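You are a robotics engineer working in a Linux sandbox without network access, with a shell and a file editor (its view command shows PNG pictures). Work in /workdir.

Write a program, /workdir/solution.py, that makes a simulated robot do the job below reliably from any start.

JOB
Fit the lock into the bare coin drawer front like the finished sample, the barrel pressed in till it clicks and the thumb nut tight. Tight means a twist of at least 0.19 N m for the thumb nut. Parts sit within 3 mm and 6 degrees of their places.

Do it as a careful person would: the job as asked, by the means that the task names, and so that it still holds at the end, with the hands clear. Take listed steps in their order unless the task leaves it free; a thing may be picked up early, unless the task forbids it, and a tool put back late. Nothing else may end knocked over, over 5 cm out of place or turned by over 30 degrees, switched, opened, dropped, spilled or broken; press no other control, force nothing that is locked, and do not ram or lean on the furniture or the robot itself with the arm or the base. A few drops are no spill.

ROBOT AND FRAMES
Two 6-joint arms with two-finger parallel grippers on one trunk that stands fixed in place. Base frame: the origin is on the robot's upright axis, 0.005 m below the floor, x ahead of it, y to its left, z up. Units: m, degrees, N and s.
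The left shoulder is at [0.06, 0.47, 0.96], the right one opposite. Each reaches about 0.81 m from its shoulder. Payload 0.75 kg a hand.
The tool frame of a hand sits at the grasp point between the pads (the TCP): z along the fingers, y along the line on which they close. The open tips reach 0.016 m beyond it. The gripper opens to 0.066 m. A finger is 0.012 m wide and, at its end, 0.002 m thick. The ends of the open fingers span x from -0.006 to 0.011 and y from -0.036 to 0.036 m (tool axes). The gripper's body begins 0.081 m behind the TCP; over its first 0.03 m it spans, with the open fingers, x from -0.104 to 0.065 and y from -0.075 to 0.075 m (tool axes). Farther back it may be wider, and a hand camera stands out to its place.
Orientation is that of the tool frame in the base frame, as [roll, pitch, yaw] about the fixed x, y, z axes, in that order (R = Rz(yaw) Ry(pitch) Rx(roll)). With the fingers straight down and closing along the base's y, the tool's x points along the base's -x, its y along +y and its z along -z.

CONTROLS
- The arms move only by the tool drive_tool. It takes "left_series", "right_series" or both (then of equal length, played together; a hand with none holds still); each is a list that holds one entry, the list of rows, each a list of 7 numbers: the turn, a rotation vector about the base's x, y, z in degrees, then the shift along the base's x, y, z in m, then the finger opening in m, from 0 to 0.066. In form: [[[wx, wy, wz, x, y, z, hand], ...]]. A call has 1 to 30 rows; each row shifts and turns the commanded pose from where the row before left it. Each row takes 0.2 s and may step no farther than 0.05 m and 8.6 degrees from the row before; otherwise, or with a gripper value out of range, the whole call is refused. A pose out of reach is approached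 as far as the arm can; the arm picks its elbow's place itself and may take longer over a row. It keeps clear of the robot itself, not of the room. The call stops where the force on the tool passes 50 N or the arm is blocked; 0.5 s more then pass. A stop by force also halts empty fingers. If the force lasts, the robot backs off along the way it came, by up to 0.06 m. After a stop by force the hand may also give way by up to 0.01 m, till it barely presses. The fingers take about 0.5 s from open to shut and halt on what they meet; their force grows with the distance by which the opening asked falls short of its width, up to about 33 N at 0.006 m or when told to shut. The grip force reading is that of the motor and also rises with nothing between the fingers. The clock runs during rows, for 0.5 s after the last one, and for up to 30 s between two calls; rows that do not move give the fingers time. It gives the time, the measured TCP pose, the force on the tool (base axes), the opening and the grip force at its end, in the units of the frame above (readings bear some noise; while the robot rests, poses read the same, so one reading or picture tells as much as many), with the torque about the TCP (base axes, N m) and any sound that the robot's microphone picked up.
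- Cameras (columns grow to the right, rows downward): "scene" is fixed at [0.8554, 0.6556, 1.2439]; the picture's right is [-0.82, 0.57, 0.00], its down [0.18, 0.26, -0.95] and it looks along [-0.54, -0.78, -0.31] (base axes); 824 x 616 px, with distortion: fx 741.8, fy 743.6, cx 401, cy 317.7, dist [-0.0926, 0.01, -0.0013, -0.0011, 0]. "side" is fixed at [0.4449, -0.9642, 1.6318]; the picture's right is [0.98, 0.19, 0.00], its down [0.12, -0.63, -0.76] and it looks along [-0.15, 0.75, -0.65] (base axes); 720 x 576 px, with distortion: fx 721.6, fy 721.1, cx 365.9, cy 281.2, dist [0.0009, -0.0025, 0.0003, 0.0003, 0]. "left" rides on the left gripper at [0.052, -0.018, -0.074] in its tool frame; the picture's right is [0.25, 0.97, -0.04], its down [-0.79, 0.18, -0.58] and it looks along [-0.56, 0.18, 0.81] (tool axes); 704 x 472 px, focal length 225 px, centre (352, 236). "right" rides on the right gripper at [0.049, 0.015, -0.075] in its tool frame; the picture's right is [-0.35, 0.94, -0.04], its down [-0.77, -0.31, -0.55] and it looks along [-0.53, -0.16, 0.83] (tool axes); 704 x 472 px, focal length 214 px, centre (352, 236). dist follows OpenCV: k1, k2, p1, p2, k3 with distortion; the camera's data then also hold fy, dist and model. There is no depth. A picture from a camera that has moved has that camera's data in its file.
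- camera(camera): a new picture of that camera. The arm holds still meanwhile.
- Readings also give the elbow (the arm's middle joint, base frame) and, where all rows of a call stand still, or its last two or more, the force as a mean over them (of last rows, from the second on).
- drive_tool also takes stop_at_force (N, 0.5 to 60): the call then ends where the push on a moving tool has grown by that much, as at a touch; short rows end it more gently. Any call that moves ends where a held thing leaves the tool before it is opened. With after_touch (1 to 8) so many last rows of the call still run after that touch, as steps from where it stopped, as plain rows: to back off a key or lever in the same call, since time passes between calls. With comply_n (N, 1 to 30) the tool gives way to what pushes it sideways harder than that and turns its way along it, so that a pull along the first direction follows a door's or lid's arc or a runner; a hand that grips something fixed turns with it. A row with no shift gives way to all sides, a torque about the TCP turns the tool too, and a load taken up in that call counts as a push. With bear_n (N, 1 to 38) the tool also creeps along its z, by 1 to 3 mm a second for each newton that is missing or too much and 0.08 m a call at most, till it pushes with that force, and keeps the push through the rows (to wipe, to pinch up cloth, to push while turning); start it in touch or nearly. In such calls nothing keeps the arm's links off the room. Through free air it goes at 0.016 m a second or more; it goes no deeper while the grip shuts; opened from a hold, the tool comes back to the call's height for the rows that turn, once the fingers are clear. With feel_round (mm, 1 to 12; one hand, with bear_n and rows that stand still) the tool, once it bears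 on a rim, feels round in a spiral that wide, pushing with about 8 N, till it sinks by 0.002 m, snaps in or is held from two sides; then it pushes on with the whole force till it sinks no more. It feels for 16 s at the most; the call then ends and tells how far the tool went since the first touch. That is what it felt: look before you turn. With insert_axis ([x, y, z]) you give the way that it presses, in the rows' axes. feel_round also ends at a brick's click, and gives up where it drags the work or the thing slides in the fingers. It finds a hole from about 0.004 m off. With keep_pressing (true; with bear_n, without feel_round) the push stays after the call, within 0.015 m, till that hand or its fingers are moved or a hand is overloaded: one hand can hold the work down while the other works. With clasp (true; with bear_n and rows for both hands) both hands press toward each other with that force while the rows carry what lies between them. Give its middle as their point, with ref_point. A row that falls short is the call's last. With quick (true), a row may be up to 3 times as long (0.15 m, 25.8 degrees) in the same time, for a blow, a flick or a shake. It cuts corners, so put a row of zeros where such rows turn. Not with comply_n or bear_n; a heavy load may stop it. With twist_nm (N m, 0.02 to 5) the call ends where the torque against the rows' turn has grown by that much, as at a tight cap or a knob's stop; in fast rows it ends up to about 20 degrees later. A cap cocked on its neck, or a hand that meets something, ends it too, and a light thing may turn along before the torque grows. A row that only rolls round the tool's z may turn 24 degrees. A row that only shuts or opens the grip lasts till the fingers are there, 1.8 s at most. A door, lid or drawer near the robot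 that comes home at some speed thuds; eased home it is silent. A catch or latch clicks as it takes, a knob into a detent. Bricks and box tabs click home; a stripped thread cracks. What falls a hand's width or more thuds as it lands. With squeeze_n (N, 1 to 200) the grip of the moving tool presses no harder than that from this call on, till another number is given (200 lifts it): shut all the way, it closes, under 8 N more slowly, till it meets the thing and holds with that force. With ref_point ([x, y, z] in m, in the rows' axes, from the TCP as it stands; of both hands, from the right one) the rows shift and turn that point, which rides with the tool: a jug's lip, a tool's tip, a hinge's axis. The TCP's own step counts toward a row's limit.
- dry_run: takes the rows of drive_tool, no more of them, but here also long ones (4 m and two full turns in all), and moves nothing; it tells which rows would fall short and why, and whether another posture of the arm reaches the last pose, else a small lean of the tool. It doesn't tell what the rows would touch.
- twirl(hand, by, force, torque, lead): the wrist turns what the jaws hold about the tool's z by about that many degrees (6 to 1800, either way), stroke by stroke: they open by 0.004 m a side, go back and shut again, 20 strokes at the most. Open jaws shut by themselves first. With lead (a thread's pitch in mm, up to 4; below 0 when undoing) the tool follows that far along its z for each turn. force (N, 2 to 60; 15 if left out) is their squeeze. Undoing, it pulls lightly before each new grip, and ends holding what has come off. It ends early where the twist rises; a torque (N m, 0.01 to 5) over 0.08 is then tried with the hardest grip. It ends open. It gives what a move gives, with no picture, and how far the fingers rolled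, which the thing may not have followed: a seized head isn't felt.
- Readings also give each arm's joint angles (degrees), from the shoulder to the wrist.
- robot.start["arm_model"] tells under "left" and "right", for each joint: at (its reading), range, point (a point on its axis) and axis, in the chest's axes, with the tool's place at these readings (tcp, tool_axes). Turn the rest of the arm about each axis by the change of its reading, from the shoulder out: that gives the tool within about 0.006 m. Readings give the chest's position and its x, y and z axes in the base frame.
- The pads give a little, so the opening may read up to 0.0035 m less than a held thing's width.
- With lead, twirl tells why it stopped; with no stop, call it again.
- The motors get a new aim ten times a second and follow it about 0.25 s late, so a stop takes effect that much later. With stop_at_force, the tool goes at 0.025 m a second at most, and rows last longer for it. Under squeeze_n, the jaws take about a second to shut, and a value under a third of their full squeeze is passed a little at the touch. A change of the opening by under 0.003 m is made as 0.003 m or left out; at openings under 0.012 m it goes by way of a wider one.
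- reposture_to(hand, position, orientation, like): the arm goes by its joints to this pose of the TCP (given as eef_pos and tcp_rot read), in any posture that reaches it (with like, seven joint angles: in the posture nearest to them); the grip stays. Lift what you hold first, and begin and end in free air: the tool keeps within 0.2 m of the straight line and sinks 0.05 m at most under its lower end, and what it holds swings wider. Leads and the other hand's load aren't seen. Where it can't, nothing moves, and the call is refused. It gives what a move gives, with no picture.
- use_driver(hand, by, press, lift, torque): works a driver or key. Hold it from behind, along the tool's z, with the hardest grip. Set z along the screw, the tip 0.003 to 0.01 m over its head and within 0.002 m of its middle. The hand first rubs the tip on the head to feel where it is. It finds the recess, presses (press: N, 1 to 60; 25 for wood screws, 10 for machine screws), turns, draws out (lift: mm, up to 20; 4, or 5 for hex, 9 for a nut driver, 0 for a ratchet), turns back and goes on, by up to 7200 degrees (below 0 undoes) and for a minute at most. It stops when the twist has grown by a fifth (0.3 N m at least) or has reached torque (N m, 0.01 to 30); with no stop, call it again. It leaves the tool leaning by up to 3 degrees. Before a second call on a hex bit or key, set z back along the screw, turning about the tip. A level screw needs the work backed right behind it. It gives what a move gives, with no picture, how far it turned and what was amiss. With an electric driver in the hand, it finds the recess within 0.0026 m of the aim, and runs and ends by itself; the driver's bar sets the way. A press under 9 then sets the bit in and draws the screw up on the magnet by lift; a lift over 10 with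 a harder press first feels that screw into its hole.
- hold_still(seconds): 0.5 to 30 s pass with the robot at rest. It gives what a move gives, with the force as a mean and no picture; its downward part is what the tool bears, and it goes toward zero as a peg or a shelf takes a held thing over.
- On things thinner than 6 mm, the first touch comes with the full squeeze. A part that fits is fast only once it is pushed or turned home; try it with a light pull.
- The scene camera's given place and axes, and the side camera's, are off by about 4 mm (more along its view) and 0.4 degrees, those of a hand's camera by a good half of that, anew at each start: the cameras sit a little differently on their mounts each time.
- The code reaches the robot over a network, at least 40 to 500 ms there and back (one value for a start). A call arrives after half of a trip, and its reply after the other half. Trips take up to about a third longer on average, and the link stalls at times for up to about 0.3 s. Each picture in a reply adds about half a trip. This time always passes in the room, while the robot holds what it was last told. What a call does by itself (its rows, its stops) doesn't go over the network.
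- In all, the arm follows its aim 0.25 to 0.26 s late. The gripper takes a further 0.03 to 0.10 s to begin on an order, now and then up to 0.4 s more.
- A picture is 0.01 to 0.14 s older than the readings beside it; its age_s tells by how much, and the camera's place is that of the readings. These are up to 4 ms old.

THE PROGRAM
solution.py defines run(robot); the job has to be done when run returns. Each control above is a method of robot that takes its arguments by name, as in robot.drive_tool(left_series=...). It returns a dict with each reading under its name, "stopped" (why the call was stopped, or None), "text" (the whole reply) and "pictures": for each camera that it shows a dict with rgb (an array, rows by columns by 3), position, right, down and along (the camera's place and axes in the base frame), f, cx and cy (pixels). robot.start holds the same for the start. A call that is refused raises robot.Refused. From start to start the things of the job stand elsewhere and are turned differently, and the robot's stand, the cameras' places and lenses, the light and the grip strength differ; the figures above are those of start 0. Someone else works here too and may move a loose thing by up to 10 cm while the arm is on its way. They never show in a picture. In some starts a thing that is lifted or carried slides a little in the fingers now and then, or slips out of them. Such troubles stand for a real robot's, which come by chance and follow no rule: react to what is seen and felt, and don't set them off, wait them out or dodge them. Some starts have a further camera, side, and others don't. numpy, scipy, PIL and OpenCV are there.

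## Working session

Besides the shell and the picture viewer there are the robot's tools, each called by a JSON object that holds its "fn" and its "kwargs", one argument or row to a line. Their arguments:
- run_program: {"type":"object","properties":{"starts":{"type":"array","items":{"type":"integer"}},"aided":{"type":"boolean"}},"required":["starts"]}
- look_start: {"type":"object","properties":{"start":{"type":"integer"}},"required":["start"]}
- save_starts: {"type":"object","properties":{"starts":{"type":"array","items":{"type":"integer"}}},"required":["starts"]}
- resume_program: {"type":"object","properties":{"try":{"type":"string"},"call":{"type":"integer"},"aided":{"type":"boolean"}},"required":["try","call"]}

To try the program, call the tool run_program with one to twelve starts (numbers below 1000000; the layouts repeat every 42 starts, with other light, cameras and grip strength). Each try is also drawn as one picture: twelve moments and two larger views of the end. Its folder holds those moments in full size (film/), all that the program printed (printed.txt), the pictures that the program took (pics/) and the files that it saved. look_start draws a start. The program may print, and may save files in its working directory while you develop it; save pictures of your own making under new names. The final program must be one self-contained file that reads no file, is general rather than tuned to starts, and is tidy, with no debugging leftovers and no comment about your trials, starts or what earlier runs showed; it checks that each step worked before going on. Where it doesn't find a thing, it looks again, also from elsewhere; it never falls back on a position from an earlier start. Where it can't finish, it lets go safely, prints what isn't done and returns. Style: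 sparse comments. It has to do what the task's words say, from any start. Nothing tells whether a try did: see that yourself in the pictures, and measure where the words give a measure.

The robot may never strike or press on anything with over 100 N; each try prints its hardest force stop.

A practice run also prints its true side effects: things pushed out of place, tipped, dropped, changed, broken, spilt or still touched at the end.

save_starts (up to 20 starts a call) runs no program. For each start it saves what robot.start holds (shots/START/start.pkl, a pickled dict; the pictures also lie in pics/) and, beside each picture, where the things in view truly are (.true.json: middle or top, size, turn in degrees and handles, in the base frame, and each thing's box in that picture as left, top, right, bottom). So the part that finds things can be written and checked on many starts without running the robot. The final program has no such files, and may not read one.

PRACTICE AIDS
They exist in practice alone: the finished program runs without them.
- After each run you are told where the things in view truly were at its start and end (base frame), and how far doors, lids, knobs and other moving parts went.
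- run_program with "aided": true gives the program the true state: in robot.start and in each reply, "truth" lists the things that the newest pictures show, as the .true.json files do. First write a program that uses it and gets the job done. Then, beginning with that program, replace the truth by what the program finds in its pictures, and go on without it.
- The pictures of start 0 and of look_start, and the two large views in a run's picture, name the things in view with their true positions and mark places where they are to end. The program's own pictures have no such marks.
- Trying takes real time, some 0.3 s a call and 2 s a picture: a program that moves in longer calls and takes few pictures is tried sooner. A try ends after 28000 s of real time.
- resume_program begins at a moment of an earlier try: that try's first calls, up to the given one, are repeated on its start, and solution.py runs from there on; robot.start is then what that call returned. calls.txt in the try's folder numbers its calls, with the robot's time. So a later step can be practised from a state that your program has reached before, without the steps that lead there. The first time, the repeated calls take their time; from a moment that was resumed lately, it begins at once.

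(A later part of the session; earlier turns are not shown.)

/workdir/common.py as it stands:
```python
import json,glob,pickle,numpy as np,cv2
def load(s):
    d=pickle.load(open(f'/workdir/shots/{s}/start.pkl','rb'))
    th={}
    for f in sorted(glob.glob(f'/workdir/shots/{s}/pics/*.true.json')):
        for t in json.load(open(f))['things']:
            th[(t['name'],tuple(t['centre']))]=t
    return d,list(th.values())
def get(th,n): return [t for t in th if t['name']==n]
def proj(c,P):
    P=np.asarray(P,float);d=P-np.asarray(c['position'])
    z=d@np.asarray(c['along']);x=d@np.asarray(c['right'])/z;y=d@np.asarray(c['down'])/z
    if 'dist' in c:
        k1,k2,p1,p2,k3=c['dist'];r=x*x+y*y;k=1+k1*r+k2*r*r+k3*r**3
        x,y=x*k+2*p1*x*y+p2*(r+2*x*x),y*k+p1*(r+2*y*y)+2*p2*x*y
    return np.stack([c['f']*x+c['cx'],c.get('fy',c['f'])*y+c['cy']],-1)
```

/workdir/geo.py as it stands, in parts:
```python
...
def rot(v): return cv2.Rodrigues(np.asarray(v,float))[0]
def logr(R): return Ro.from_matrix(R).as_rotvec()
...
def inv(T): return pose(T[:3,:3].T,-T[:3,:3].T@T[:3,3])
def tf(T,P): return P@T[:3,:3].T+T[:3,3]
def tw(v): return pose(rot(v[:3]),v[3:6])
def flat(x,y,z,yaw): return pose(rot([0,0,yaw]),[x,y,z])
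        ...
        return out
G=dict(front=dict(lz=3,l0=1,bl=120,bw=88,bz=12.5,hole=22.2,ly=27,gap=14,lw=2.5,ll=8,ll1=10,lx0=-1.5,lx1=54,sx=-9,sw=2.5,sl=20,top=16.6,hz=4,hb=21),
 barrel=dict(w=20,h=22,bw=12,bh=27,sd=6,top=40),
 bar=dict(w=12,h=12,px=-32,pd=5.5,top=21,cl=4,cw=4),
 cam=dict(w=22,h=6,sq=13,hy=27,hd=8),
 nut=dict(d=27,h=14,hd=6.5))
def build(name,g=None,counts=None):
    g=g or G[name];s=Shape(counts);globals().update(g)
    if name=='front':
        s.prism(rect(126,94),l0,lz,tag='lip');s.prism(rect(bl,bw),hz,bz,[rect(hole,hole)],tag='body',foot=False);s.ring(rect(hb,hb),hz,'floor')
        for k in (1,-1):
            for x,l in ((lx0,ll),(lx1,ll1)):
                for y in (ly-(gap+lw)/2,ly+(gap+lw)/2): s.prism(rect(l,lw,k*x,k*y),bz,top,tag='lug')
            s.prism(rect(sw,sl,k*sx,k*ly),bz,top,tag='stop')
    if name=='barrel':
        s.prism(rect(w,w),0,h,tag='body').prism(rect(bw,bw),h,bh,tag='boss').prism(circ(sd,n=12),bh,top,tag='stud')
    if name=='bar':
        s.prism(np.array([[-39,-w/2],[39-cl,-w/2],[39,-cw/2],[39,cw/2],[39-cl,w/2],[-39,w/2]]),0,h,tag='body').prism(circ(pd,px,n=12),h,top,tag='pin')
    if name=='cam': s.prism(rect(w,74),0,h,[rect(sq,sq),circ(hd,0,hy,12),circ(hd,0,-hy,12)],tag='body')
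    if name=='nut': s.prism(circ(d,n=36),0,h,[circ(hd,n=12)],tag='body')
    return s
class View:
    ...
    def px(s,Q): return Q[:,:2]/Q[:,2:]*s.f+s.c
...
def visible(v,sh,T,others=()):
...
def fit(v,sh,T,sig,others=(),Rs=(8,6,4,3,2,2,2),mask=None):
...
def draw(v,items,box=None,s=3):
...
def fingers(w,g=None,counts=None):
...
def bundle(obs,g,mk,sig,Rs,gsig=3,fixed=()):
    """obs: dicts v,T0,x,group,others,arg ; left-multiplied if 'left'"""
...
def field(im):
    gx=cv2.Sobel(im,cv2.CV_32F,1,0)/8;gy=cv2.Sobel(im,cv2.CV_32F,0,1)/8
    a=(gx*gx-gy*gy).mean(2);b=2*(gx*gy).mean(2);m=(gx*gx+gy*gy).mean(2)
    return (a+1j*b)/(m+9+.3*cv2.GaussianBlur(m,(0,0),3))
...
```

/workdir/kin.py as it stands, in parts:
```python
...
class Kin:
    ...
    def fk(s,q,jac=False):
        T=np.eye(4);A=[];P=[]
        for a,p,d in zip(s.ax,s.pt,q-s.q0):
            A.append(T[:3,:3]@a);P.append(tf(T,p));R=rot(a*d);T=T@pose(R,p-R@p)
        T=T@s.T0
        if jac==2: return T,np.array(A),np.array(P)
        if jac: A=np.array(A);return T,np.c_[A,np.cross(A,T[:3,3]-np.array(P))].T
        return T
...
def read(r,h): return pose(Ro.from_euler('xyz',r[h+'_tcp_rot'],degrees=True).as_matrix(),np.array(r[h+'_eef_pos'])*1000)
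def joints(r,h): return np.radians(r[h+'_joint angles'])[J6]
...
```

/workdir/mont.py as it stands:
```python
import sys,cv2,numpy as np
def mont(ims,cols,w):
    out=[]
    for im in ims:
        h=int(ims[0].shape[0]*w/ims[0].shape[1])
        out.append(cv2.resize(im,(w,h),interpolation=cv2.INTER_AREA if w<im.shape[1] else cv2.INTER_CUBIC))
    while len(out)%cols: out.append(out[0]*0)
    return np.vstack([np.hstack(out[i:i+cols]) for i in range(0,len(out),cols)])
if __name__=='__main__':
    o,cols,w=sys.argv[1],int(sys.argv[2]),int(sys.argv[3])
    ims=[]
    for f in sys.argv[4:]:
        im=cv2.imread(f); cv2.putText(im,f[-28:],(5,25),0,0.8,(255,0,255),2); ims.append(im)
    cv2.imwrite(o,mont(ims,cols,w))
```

View /workdir/tmp/c.png

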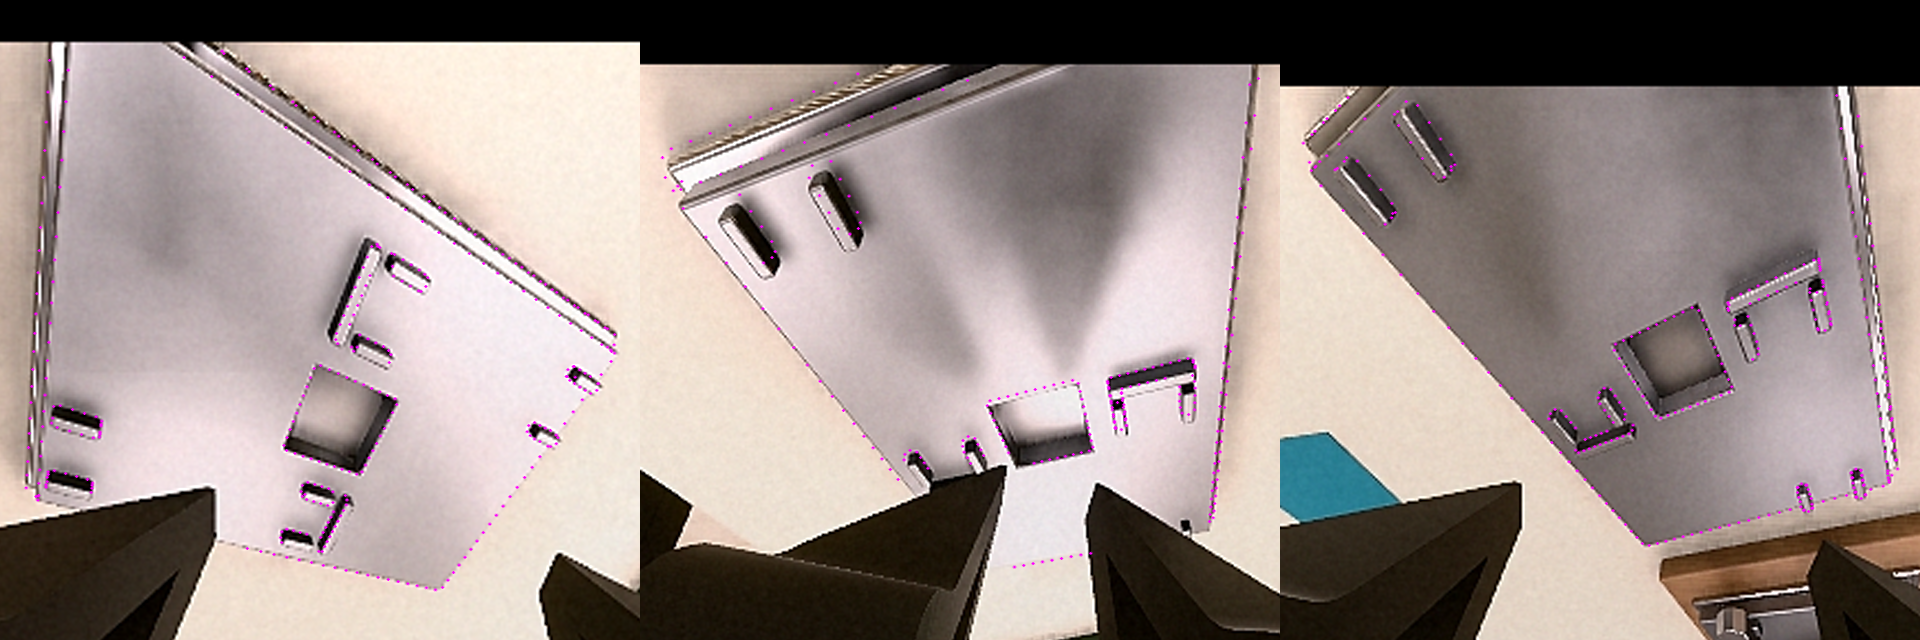

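```bash
cd /workdir; python3 - <<'E'
s=open('geo.py').read()
s=s.replace("lz=3,l0=1,bl=120,bw=88,bz=12.5,hole=22.2,ly=27,gap=14,lw=2.5,ll=8,ll1=10,lx0=-1.5,lx1=54,sx=-9,sw=2.5,sl=20,top=16.6,hz=4,hb=21","lz=4,l0=2,bl=120,bw=88,bz=12,hole=22.2,ly=27.2,gap=13.6,lw=2.7,ll=8.2,ll1=8.7,lx0=-1.45,lx1=54.1,sx=-10,sw=3,sl=19.1,top=16.1,stop=16.8,hz=4,hb=21").replace("bz,top,tag='stop'","bz,stop,tag='stop'")
s+='''
def swarm(v,sh,T0,sig,others,rng,n=1500,keep=6):
    if not hasattr(v,'maps'):
        f=field(v.im);r=[np.maximum((f*np.exp(-2j*np.pi*b/8)).real,0)**2 for b in range(8)]
        v.maps={s:np.array([cv2.GaussianBlur(cv2.dilate(a.astype(np.float32),np.ones((s,s))),(0,0),s*.5) for a in r]) for s in (7,5,3,1)}
    P,Q,u,nn,ok,tag=visible(v,sh,T0,others);P,nn=P[ok].astype(np.float32),nn[ok];b=np.round(np.arctan2(nn[:,1],nn[:,0])*8/np.pi).astype(int)%8
    h,w=v.im.shape[:2]
    f=lambda x:v.px(tf(T0@tw(x*sig),P)).ravel();u0=f(np.zeros(6));J=np.array([(f(e*1e-3)-u0)/1e-3 for e in np.eye(6)]);H=J@J.T/len(P)
    def score(X,s):
        x=X*sig;R=(T0[:3,:3]@Ro.from_rotvec(x[:,:3]).as_matrix()).astype(np.float32);Q=R@P.T+tf(T0,x[:,3:]).astype(np.float32)[:,:,None]
        U=np.clip(Q[:,0]/Q[:,2]*v.f[0]+v.c[0]+.5,0,w-1).astype(int);V=np.clip(Q[:,1]/Q[:,2]*v.f[1]+v.c[1]+.5,0,h-1).astype(int)
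        return v.maps[s][b,V,U].mean(1)-.002*(X*X).sum(1)
    X=rng.normal(size=(n*2,6))
    for s,step,m in ((7,6,100),(7,4,80),(5,3,60),(5,2,50),(3,1.5,40),(3,1,30),(1,.7,20),(1,.5,keep)):
        X=X[np.argsort(-score(X,s))[:m]];L=np.linalg.cholesky(np.linalg.inv(H*3/step**2+np.eye(6)*2));best=X
        X=np.r_[X,X[rng.integers(m,size=n)]+rng.normal(size=(n,6))@L.T]
    return [T0@tw(x*sig) for x in best]
'''
open('geo.py','w').write(s)
E
cat > t7.py <<'E'
from kin import *
from mont import mont
import pickle,glob,time
np.set_printoptions(precision=1,suppress=True,linewidth=200,sign=' ',floatmode='fixed')
obs=[];sh=build('front');rng=np.random.default_rng(0)
for f in ['runs/006_start5/log.pkl','runs/007_start11/log.pkl']:
    start,log=pickle.load(open(f,'rb'));t=[t for t in start['truth'] if 'front' in t['name']][0];k=t['size'][0]/.126;S=np.diag([k,k,k,1])
    for i,e in enumerate(log):
        if 'pic' not in e or e['h']!='left' or np.linalg.norm(e['cmd'][:2,3]-1000*np.array(t['centre'][:2]))>60 or ('007' in f and i%16): continue
        v=View(e['pic']);C=inv(v.T)@read(e['r'],'left');fg=fingers(e['r']['left_width']*1000);C,_=fit(v,fg,C,[.003,.003,.003,2,2,2],(),(16,12,8,4,3,2));oth=[(fg,C,1)]
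        W=flat(*np.array([*t['centre'][:2],t['foot_top_z'][0]])*1000,np.radians(t['yaw']));t0=time.time()
        rs=[max((fit(v,sh,T,[.1,.1,.1,20,20,20],oth,(4,3,2,2)) for T in swarm(v,sh,inv(v.T)@W@S,np.array([.05,.05,.03,6,6,6]),oth,rng,keep=2)),key=lambda a:a[1]) for j in range(3)]
        T,sc=max(rs,key=lambda a:a[1])
        obs.append(dict(v=v,T0=T,group=len(obs),others=oth,W=W,S=S,C=C,e=e,rs=[round(r[1],2) for r in rs]))
g=bundle(obs,G['front'],lambda a,g,c:build('front',g,c),[.1,.1,.1,20,20,20],[4,4,3,3,3,2,2,2,2],fixed=('bz','bl'))
for o in obs:
    A=o['W']@o['S']@np.linalg.inv(o['T'])@o['C'];B=read(o['e']['r'],'left');q=joints(o['e']['r'],'left');Z=rot([0,0,q[0]])
    print(o['rs'],'%.2f'%o['score'],np.degrees(q),Z@np.degrees(logr(A[:3,:3]@B[:3,:3].T)),Z@(A[:3,3]-B[:3,3]))
cv2.imwrite('tmp/c.png',mont([draw(o['v'],[(build('front',g),o['T'],o['others'])],640) for o in [obs[i] for i in (1,5,8)]],3,640))
E
time python3 t7.py
```

```text
{'lz': 4.49, 'l0': 4.48, 'bl': 120.0, 'bw': 87.84, 'bz': 12.0, 'hole': 22.12, 'ly': 27.33, 'gap': 13.58, 'lw': 2.65, 'll': 8.44, 'll1': 8.55, 'lx0': -1.52, 'lx1': 53.87, 'sx': -10.01, 'sw': 2.26, 'sl': 18.98, 'top': 17.09, 'stop': 14.33, 'hz': 3.87, 'hb': 21.88}
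{'lip_top': (824, 0.59, 0.5), 'lip_foot': (824, 0.59, 0.5), 'body_top': (1432, 0.29, 0.62), 'body_vert': (72, 0.7, 0.38), 'body_hole': (619, 0.27, 0.85), 'floor': (310, 0.18, 0.61), 'lug_top': (559, 0.51, 0.47), 'lug_foot': (624, 0.19, 0.75), 'lug_vert': (536, 0.34, 0.74), 'stop_top': (266, 0.89, 0.34), 'stop_foot': (274, 0.29, 0.7), 'stop_vert': (65, 0.25, 0.76)}
[0.58, 0.58, 0.58] 0.57 [  34.2   39.1   57.9   15.1   78.6 -135.1] [-2.2 -0.5 -0.2] [ 0.6  2.0  3.2]
[0.57, 0.57, 0.57] 0.56 [  34.2   39.8   57.3   14.9   78.7 -135.2] [-2.2 -0.5 -0.2] [ 0.6  1.8  3.5]
[0.7, 0.7, 0.7] 0.63 [  36.3   45.3   50.4    8.8   85.2 -144.0] [-2.4 -0.1 -0.3] [ 0.5  1.3  2.3]
[0.65, 0.65, 0.65] 0.67 [ 39.9  35.6  55.5  -1.9  80.4 113.9] [-3.0  0.7 -0.4] [ 1.2  1.5  0.9]
[0.66, 0.65, 0.66] 0.69 [ 33.0  39.8  62.3  18.4  73.5 -91.4] [-2.1 -0.2 -0.1] [ 0.8  2.3  4.0]
[0.67, 0.68, 0.68] 0.71 [ 32.9  40.2  62.1  18.7  73.3 -91.7] [-2.2 -0.3 -0.0] [ 0.6  2.4  4.1]
[0.61, 0.61, 0.61] 0.69 [39.4 44.3 39.7 -0.4 95.1 34.9] [-3.0  0.3 -0.9] [-1.3  1.6  1.1]
[0.56, 0.56, 0.56] 0.56 [ 34.9  37.5  63.0  13.2  72.1 -25.8] [-2.6  0.2 -0.3] [-0.3  1.6  3.0]
[0.61, 0.61, 0.61] 0.58 [ 48.4  44.4  51.0 -26.0  86.7  99.9] [-3.1  0.7 -0.2] [-2.4  2.2 -2.5]
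[0.61, 0.61, 0.61] 0.60 [ 48.6  45.0  50.4 -26.4  86.8  99.8] [-3.1  0.7 -0.2] [-2.6  2.2 -2.9]
[0.68, 0.68, 0.68] 0.66 [ 43.1  44.0  53.1 -10.6  82.3 -91.6] [-2.6  0.4 -0.3] [-1.4  2.1 -0.3]
[0.69, 0.67, 0.68] 0.61 [  31.6   43.8   43.2   21.6   93.1 -147.6] [-2.8 -0.3 -0.6] [ 1.4  2.1  4.6]
[0.58, 0.58, 0.58] 0.57 [ 37.4  31.2  67.0   0.8  83.0 -22.5] [-2.5  0.7  3.3] [-0.8  0.9  0.3]
[0.58, 0.58, 0.59] 0.57 [ 37.2  31.9  66.3   1.3  83.1 -23.1] [-2.5  0.5  3.2] [-0.8  0.8 -0.0]
[0.54, 0.54, 0.54] 0.58 [ 37.7  32.0  65.7   2.8  83.9 -22.4] [-2.5  0.7  3.2] [-0.4  0.7  0.5]
[0.54, 0.54, 0.54] 0.55 [ 37.4  31.2  65.1   7.3  84.0 -27.1] [-2.2  0.6  3.3] [-0.3  0.1  0.6]
real	0m13.654s
user	0m13.163s
sys	0m0.624s
```

View /workdir/tmp/c.png

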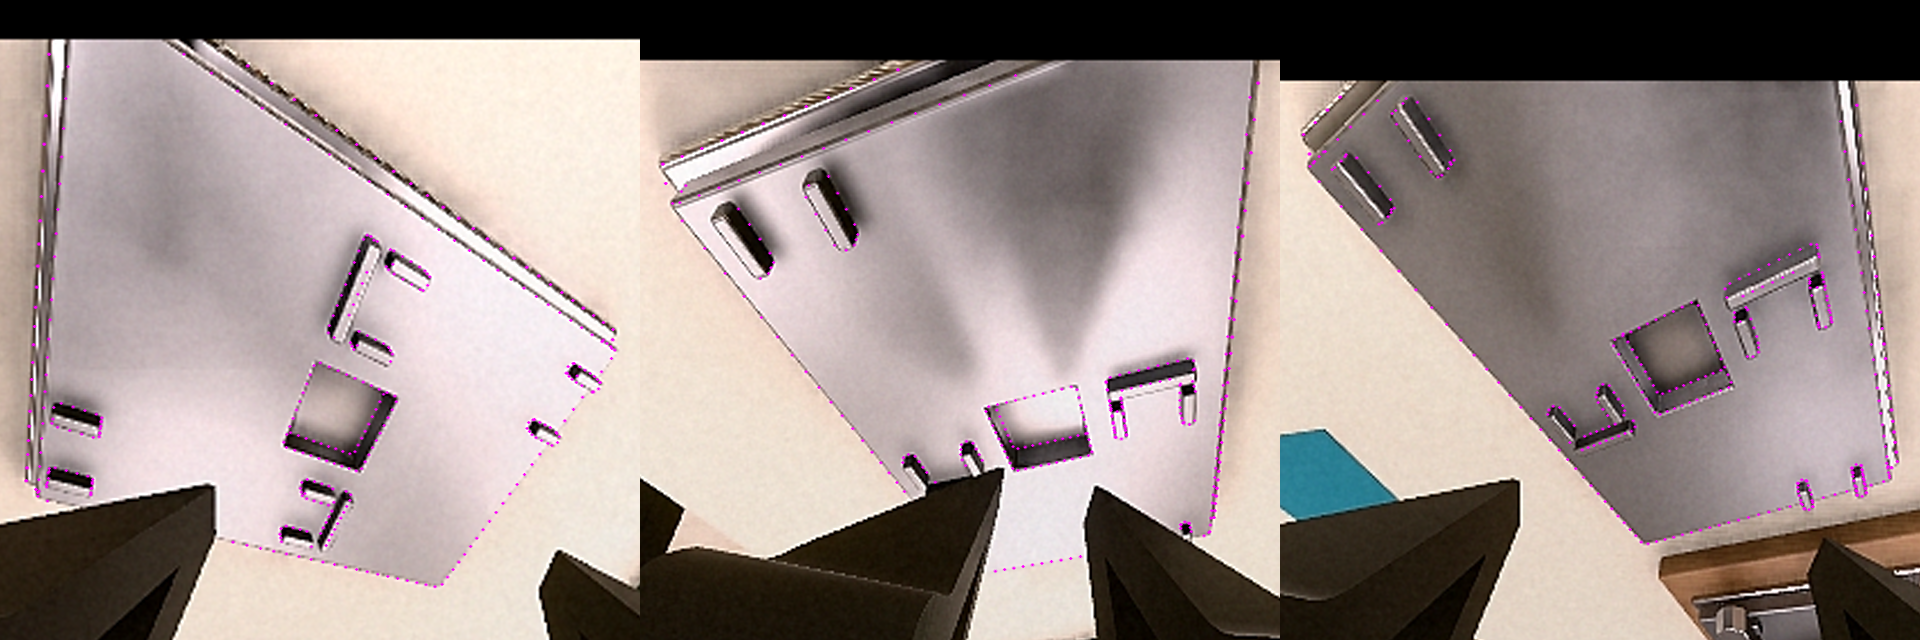

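```bash
cd /workdir; sed -i "s/lz=4,l0=2,bl=120.*hb=21/lz=4.3,l0=3.5,bl=120,bw=87.9,bz=12,hole=22.1,ly=27.3,gap=13.6,lw=2.65,ll=8.5,ll1=8.5,lx0=-1.5,lx1=53.9,sx=-9.6,sw=2.7,sl=19.0,top=17,stop=17,hz=4,hb=21.8/" geo.py
cat > t8.py <<'E'
from kin import *
from mont import mont
import pickle,glob,time
from scipy.optimize import least_squares
np.set_printoptions(precision=2,suppress=True,linewidth=200,sign=' ',floatmode='fixed')
sh=build('front');rng=np.random.default_rng(0);allobs=[]
for f in ['runs/006_start5/log.pkl','runs/007_start11/log.pkl']:
    obs=[]
    start,log=pickle.load(open(f,'rb'));t=[t for t in start['truth'] if 'front' in t['name']][0];k=t['size'][0]/.126;S=np.diag([k,k,k,1]);K=Kin(start,'left')
    for i,e in enumerate(log):
        if 'pic' not in e or e['h']!='left' or np.linalg.norm(e['cmd'][:2,3]-1000*np.array(t['centre'][:2]))>60: continue
        v=View(e['pic']);C=inv(v.T)@read(e['r'],'left');fg=fingers(e['r']['left_width']*1000);C,_=fit(v,fg,C,[.003,.003,.003,2,2,2],(),(16,12,8,4,3,2));oth=[(fg,C,1)]
        W=flat(*np.array([*t['centre'][:2],t['foot_top_z'][0]])*1000,np.radians(t['yaw']))
        T,sc=max((fit(v,sh,T,[.1,.1,.1,20,20,20],oth,(4,3,2,2)) for T in swarm(v,sh,inv(v.T)@W@S,np.array([.05,.05,.03,6,6,6]),oth,rng,keep=2)),key=lambda a:a[1])
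        obs.append(dict(v=v,T0=T,group=len(allobs)+len(obs),others=oth,C=C,e=e))
    Cs=np.array([o['C'][:3,3] for o in obs]);print('C',Cs.mean(0),Cs.std(0));C=obs[0]['C']
    def res(x):
        out=[]
        for o in obs:
            T=o['T0']@np.linalg.inv(S);T[:3,3]*=1+x[10]
            A=W@tw(np.r_[0,0,x[6:10]])@inv(T)@C@tw(x[11:17]);B=read(o['e']['r'],'left');q=joints(o['e']['r'],'left');B=K.fk(q+x[:6])@inv(K.fk(q))@B;Z=rot([0,0,q[0]])
            out.append(np.r_[Z@np.degrees(logr(A[:3,:3]@B[:3,:3].T)),Z@(A[:3,3]-B[:3,3])])
        return np.array(out)
    x=least_squares(lambda x:np.r_[(res(x)/[.2,.2,.1,.3,.3,.3]).ravel(),x/np.r_[[.04]*6,.005,.3,.3,.3,.003,[.003]*3,[.3]*3]],np.zeros(17)).x
    print(np.degrees(x[:7]),x[7:]);print(res(x).std(0));print(res(x)[:30:1 if '006' in f else 2])
    allobs+=obs[::1 if '006' in f else 8]
g=bundle(allobs,G['front'],lambda a,g,c:build('front',g,c),[.1,.1,.1,20,20,20],[2,2,2,2,2],fixed=('bz','bl'))
E
time python3 t8.py
```

```text
C [-2.46 -8.65 93.23] [ 0.03  0.14  0.26]
[-1.10 -0.16  0.11  2.65  0.22 -1.49  0.27] [-0.29 -0.43 -0.26 -0.00 -0.00 -0.01 -0.00 -0.20  0.08 -0.31]
[ 0.30  0.33  0.12  0.66  0.42  0.23]
[[ 0.19 -0.34  0.11 -0.41 -0.12  0.00]
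 [ 0.22 -0.39  0.10 -0.47 -0.36  0.41]
 [ 0.56 -0.31 -0.10  0.11 -0.62  0.05]
 [-0.42  0.82  0.27  1.68  0.54 -0.17]
 [-0.07  0.07 -0.05 -0.11 -0.25 -0.29]
 [-0.08  0.03  0.03 -0.37 -0.22 -0.17]
 [-0.26 -0.21  0.02 -0.59  0.94 -0.24]
 [-0.41  0.14 -0.23 -0.70 -0.08 -0.06]
 [-0.03  0.05 -0.01 -0.00 -0.02  0.47]
 [-0.04  0.04 -0.08 -0.11 -0.02  0.23]
 [-0.51  0.03 -0.08  0.27  0.51 -0.05]
 [-0.29  0.44  0.00  1.01 -0.23  0.07]]
C [-8.22 -0.61 95.00] [ 0.01  0.02  0.05]
[-0.93 -0.09  0.37  2.24 -0.07  2.02  0.19] [-0.10 -0.12 -0.11 -0.00 -0.00 -0.00  0.00  0.13  0.04  0.14]
[ 0.30  0.26  0.11  0.22  0.41  0.44]
[[ 0.07 -0.11  0.01 -0.27  0.15  0.09]
 [ 0.03 -0.19 -0.05 -0.36  0.01 -0.05]
 [ 0.04 -0.20 -0.04 -0.18  0.17 -0.02]
 [-0.05 -0.15 -0.13 -0.32  0.02 -0.01]
 [-0.26  0.14 -0.10  0.15  0.38  0.19]
 [ 0.02 -0.08 -0.12 -0.10 -0.07  0.30]
 [-0.11  0.18 -0.05  0.41  0.16  0.27]
 [-0.07 -0.01  0.00 -0.10  0.26 -0.03]
 [ 0.03 -0.18 -0.06 -0.19  0.09 -0.19]
 [ 0.02 -0.17 -0.03 -0.18  0.09 -0.01]
 [ 0.77 -0.63  0.32  0.01 -1.11 -0.93]
 [ 0.27 -0.03 -0.06  0.06 -0.37  0.46]
 [ 0.01 -0.14  0.02 -0.11  0.06  0.00]
 [ 0.18  0.11 -0.08  0.10 -0.18 -0.00]
 [ 0.78 -0.64  0.26 -0.23 -1.05 -1.21]]
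{'lz': 4.51, 'l0': 4.51, 'bl': 120.0, 'bw': 87.86, 'bz': 12.0, 'hole': 22.13, 'ly': 27.3, 'gap': 13.66, 'lw': 2.6, 'll': 8.46, 'll1': 8.56, 'lx0': -1.49, 'lx1': 53.88, 'sx': -10.25, 'sw': 2.14, 'sl': 19.0, 'top': 17.04, 'stop': 17.64, 'hz': 3.9, 'hb': 21.86}
{'lip_top': (931, 0.56, 0.49), 'lip_foot': (931, 0.55, 0.49), 'body_top': (1628, 0.31, 0.62), 'body_vert': (81, 0.8, 0.4), 'body_hole': (700, 0.26, 0.84), 'floor': (347, 0.18, 0.61), 'lug_top': (632, 0.47, 0.49), 'lug_foot': (697, 0.21, 0.75), 'lug_vert': (581, 0.33, 0.74), 'stop_top': (325, 0.32, 0.54), 'stop_foot': (330, 0.3, 0.53), 'stop_vert': (192, 0.23, 0.74)}
real	0m20.561s
user	0m18.297s
sys	0m2.304s
```

```bash
cd /workdir
cat > t9.py <<'E'
from kin import *
from common import load
from mont import mont
import pickle,glob,time
rng=np.random.default_rng(0);N={'lock barrel':'barrel','locking bar':'bar','lock cam':'cam','thumb nut':'nut'}
views=[]
start,log=pickle.load(open('runs/006_start5/log.pkl','rb'))
for e in log:
    if 'pic' in e and e['h']=='right' and e['tag']=='go': views.append((e['pic'],e['truth'],127/126,e['r']['right_width']*1000,start))
for r in pickle.load(open('runs/004_start19/log.pkl','rb')):
    if 'right' in r['pictures']: views.append((r['pictures']['right'],r['truth'],131.6/126,66,load(19)[0]))
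for s in range(42):
    d,th=load(s)
    if th: views.append((d['pictures']['scene'],th,[t for t in th if 'front' in t['name']][0]['size'][0]/.126,None,d))
obs={n:[] for n in N.values()};SH={n:build(n) for n in obs}
for c,th,k,w,d in views:
    v=View(c);S=np.diag([k,k,k,1]);oth=[]
    if w: fg=fingers(w);C,_=fit(v,fg,inv(View(d['pictures']['right']).T)@read(d,'right'),[.003,.003,.003,2,2,2],(),(16,12,8,4,3,2));oth=[(fg,C,1)]
    for t in th:
        n=N.get(t['name'])
        if not n: continue
        T=inv(v.T)@flat(*np.array([*t['centre'][:2],t['foot_top_z'][0]])*1000,np.radians(t['yaw']))@S
        if visible(v,SH[n],T,oth)[4].sum()<30 or T[2,3]>(200 if w else 1050): continue
        sig=np.array([.03,.03,.05,5,5,3] if w else [.005,.005,.01,5,5,5])
        T,sc=max((fit(v,SH[n],T,sig,oth,(3,2,2)) for T in swarm(v,SH[n],T,sig,oth,rng,800,keep=2)),key=lambda a:a[1])
        if sc>.35: obs[n].append(dict(v=v,T0=T,group=len(obs[n]),others=oth,hand=bool(w)))
    v.maps=None
ims=[]
for n in obs:
    print(n,len(obs[n]));g=bundle(obs[n],G[n],lambda a,g,c:build(n,g,c),[.01,.01,.02,3,3,2],[4,4,4,3,3,3,2,2,2,2]);print(np.percentile([o['score'] for o in obs[n]],[10,50,90]))
    o=sorted([o for o in obs[n] if o['hand']],key=lambda o:o['T'][2,3]/o['score'])[:2]+sorted([o for o in obs[n] if not o['hand']],key=lambda o:o['T'][2,3]/(o['score']+.01))[:1]
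    ims+=[draw(a['v'],[(build(n,g),a['T'],a['others'])],300) for a in o]
cv2.imwrite('tmp/c.png',mont(ims,6,300))
E
time python3 t9.py
```

```text
barrel 31
{'w': 20.33, 'h': 19.37, 'bw': 11.0, 'bh': 24.26, 'sd': 4.9, 'top': 41.29}
{'body_top': (889, 0.23, 0.72), 'body_foot': (526, 0.37, 0.52), 'body_vert': (732, 0.29, 0.53), 'boss_top': (361, 0.35, 0.44), 'boss_foot': (177, 0.25, 0.63), 'boss_vert': (172, 0.37, 0.51), 'stud_top': (185, 0.68, 0.33), 'stud_foot': (114, 0.45, 0.49), 'stud_sil': (328, 0.5, 0.51)}
[0.46210167 0.55931079 0.66727334]
bar 95
{'w': 11.8, 'h': 10.92, 'px': -31.58, 'pd': 5.45, 'top': 21.13, 'cl': 3.65, 'cw': 3.66}
{'body_top': (4332, 0.14, 0.78), 'body_foot': (2279, 0.19, 0.49), 'body_vert': (1431, 0.4, 0.47), 'pin_top': (510, 0.63, 0.3), 'pin_foot': (309, 0.43, 0.51), 'pin_sil': (936, 0.31, 0.58)}
[0.5193203  0.60194016 0.73491043]
cam 22
{'w': 21.87, 'h': 5.61, 'sq': 12.13, 'hy': 27.15, 'hd': 8.31}
{'body_top': (1047, 0.2, 0.64), 'body_foot': (518, 0.43, 0.48), 'body_vert': (101, 0.28, 0.67), 'body_hole': (691, 0.25, 0.75), 'body_holefoot': (321, 0.39, 0.49)}
[0.46494588 0.63588989 0.69186281]
nut 31
{'d': 26.64, 'h': 12.66, 'hd': 6.69}
{'body_top': (854, 0.26, 0.59), 'body_foot': (445, 0.85, 0.23), 'body_hole': (154, 0.23, 0.81), 'body_holefoot': (13, 1.02, 0.24), 'body_sil': (339, 0.29, 0.57)}
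[0.46294063 0.51184314 0.59259599]
real	0m18.244s
user	0m16.382s
sys	0m1.446s
```

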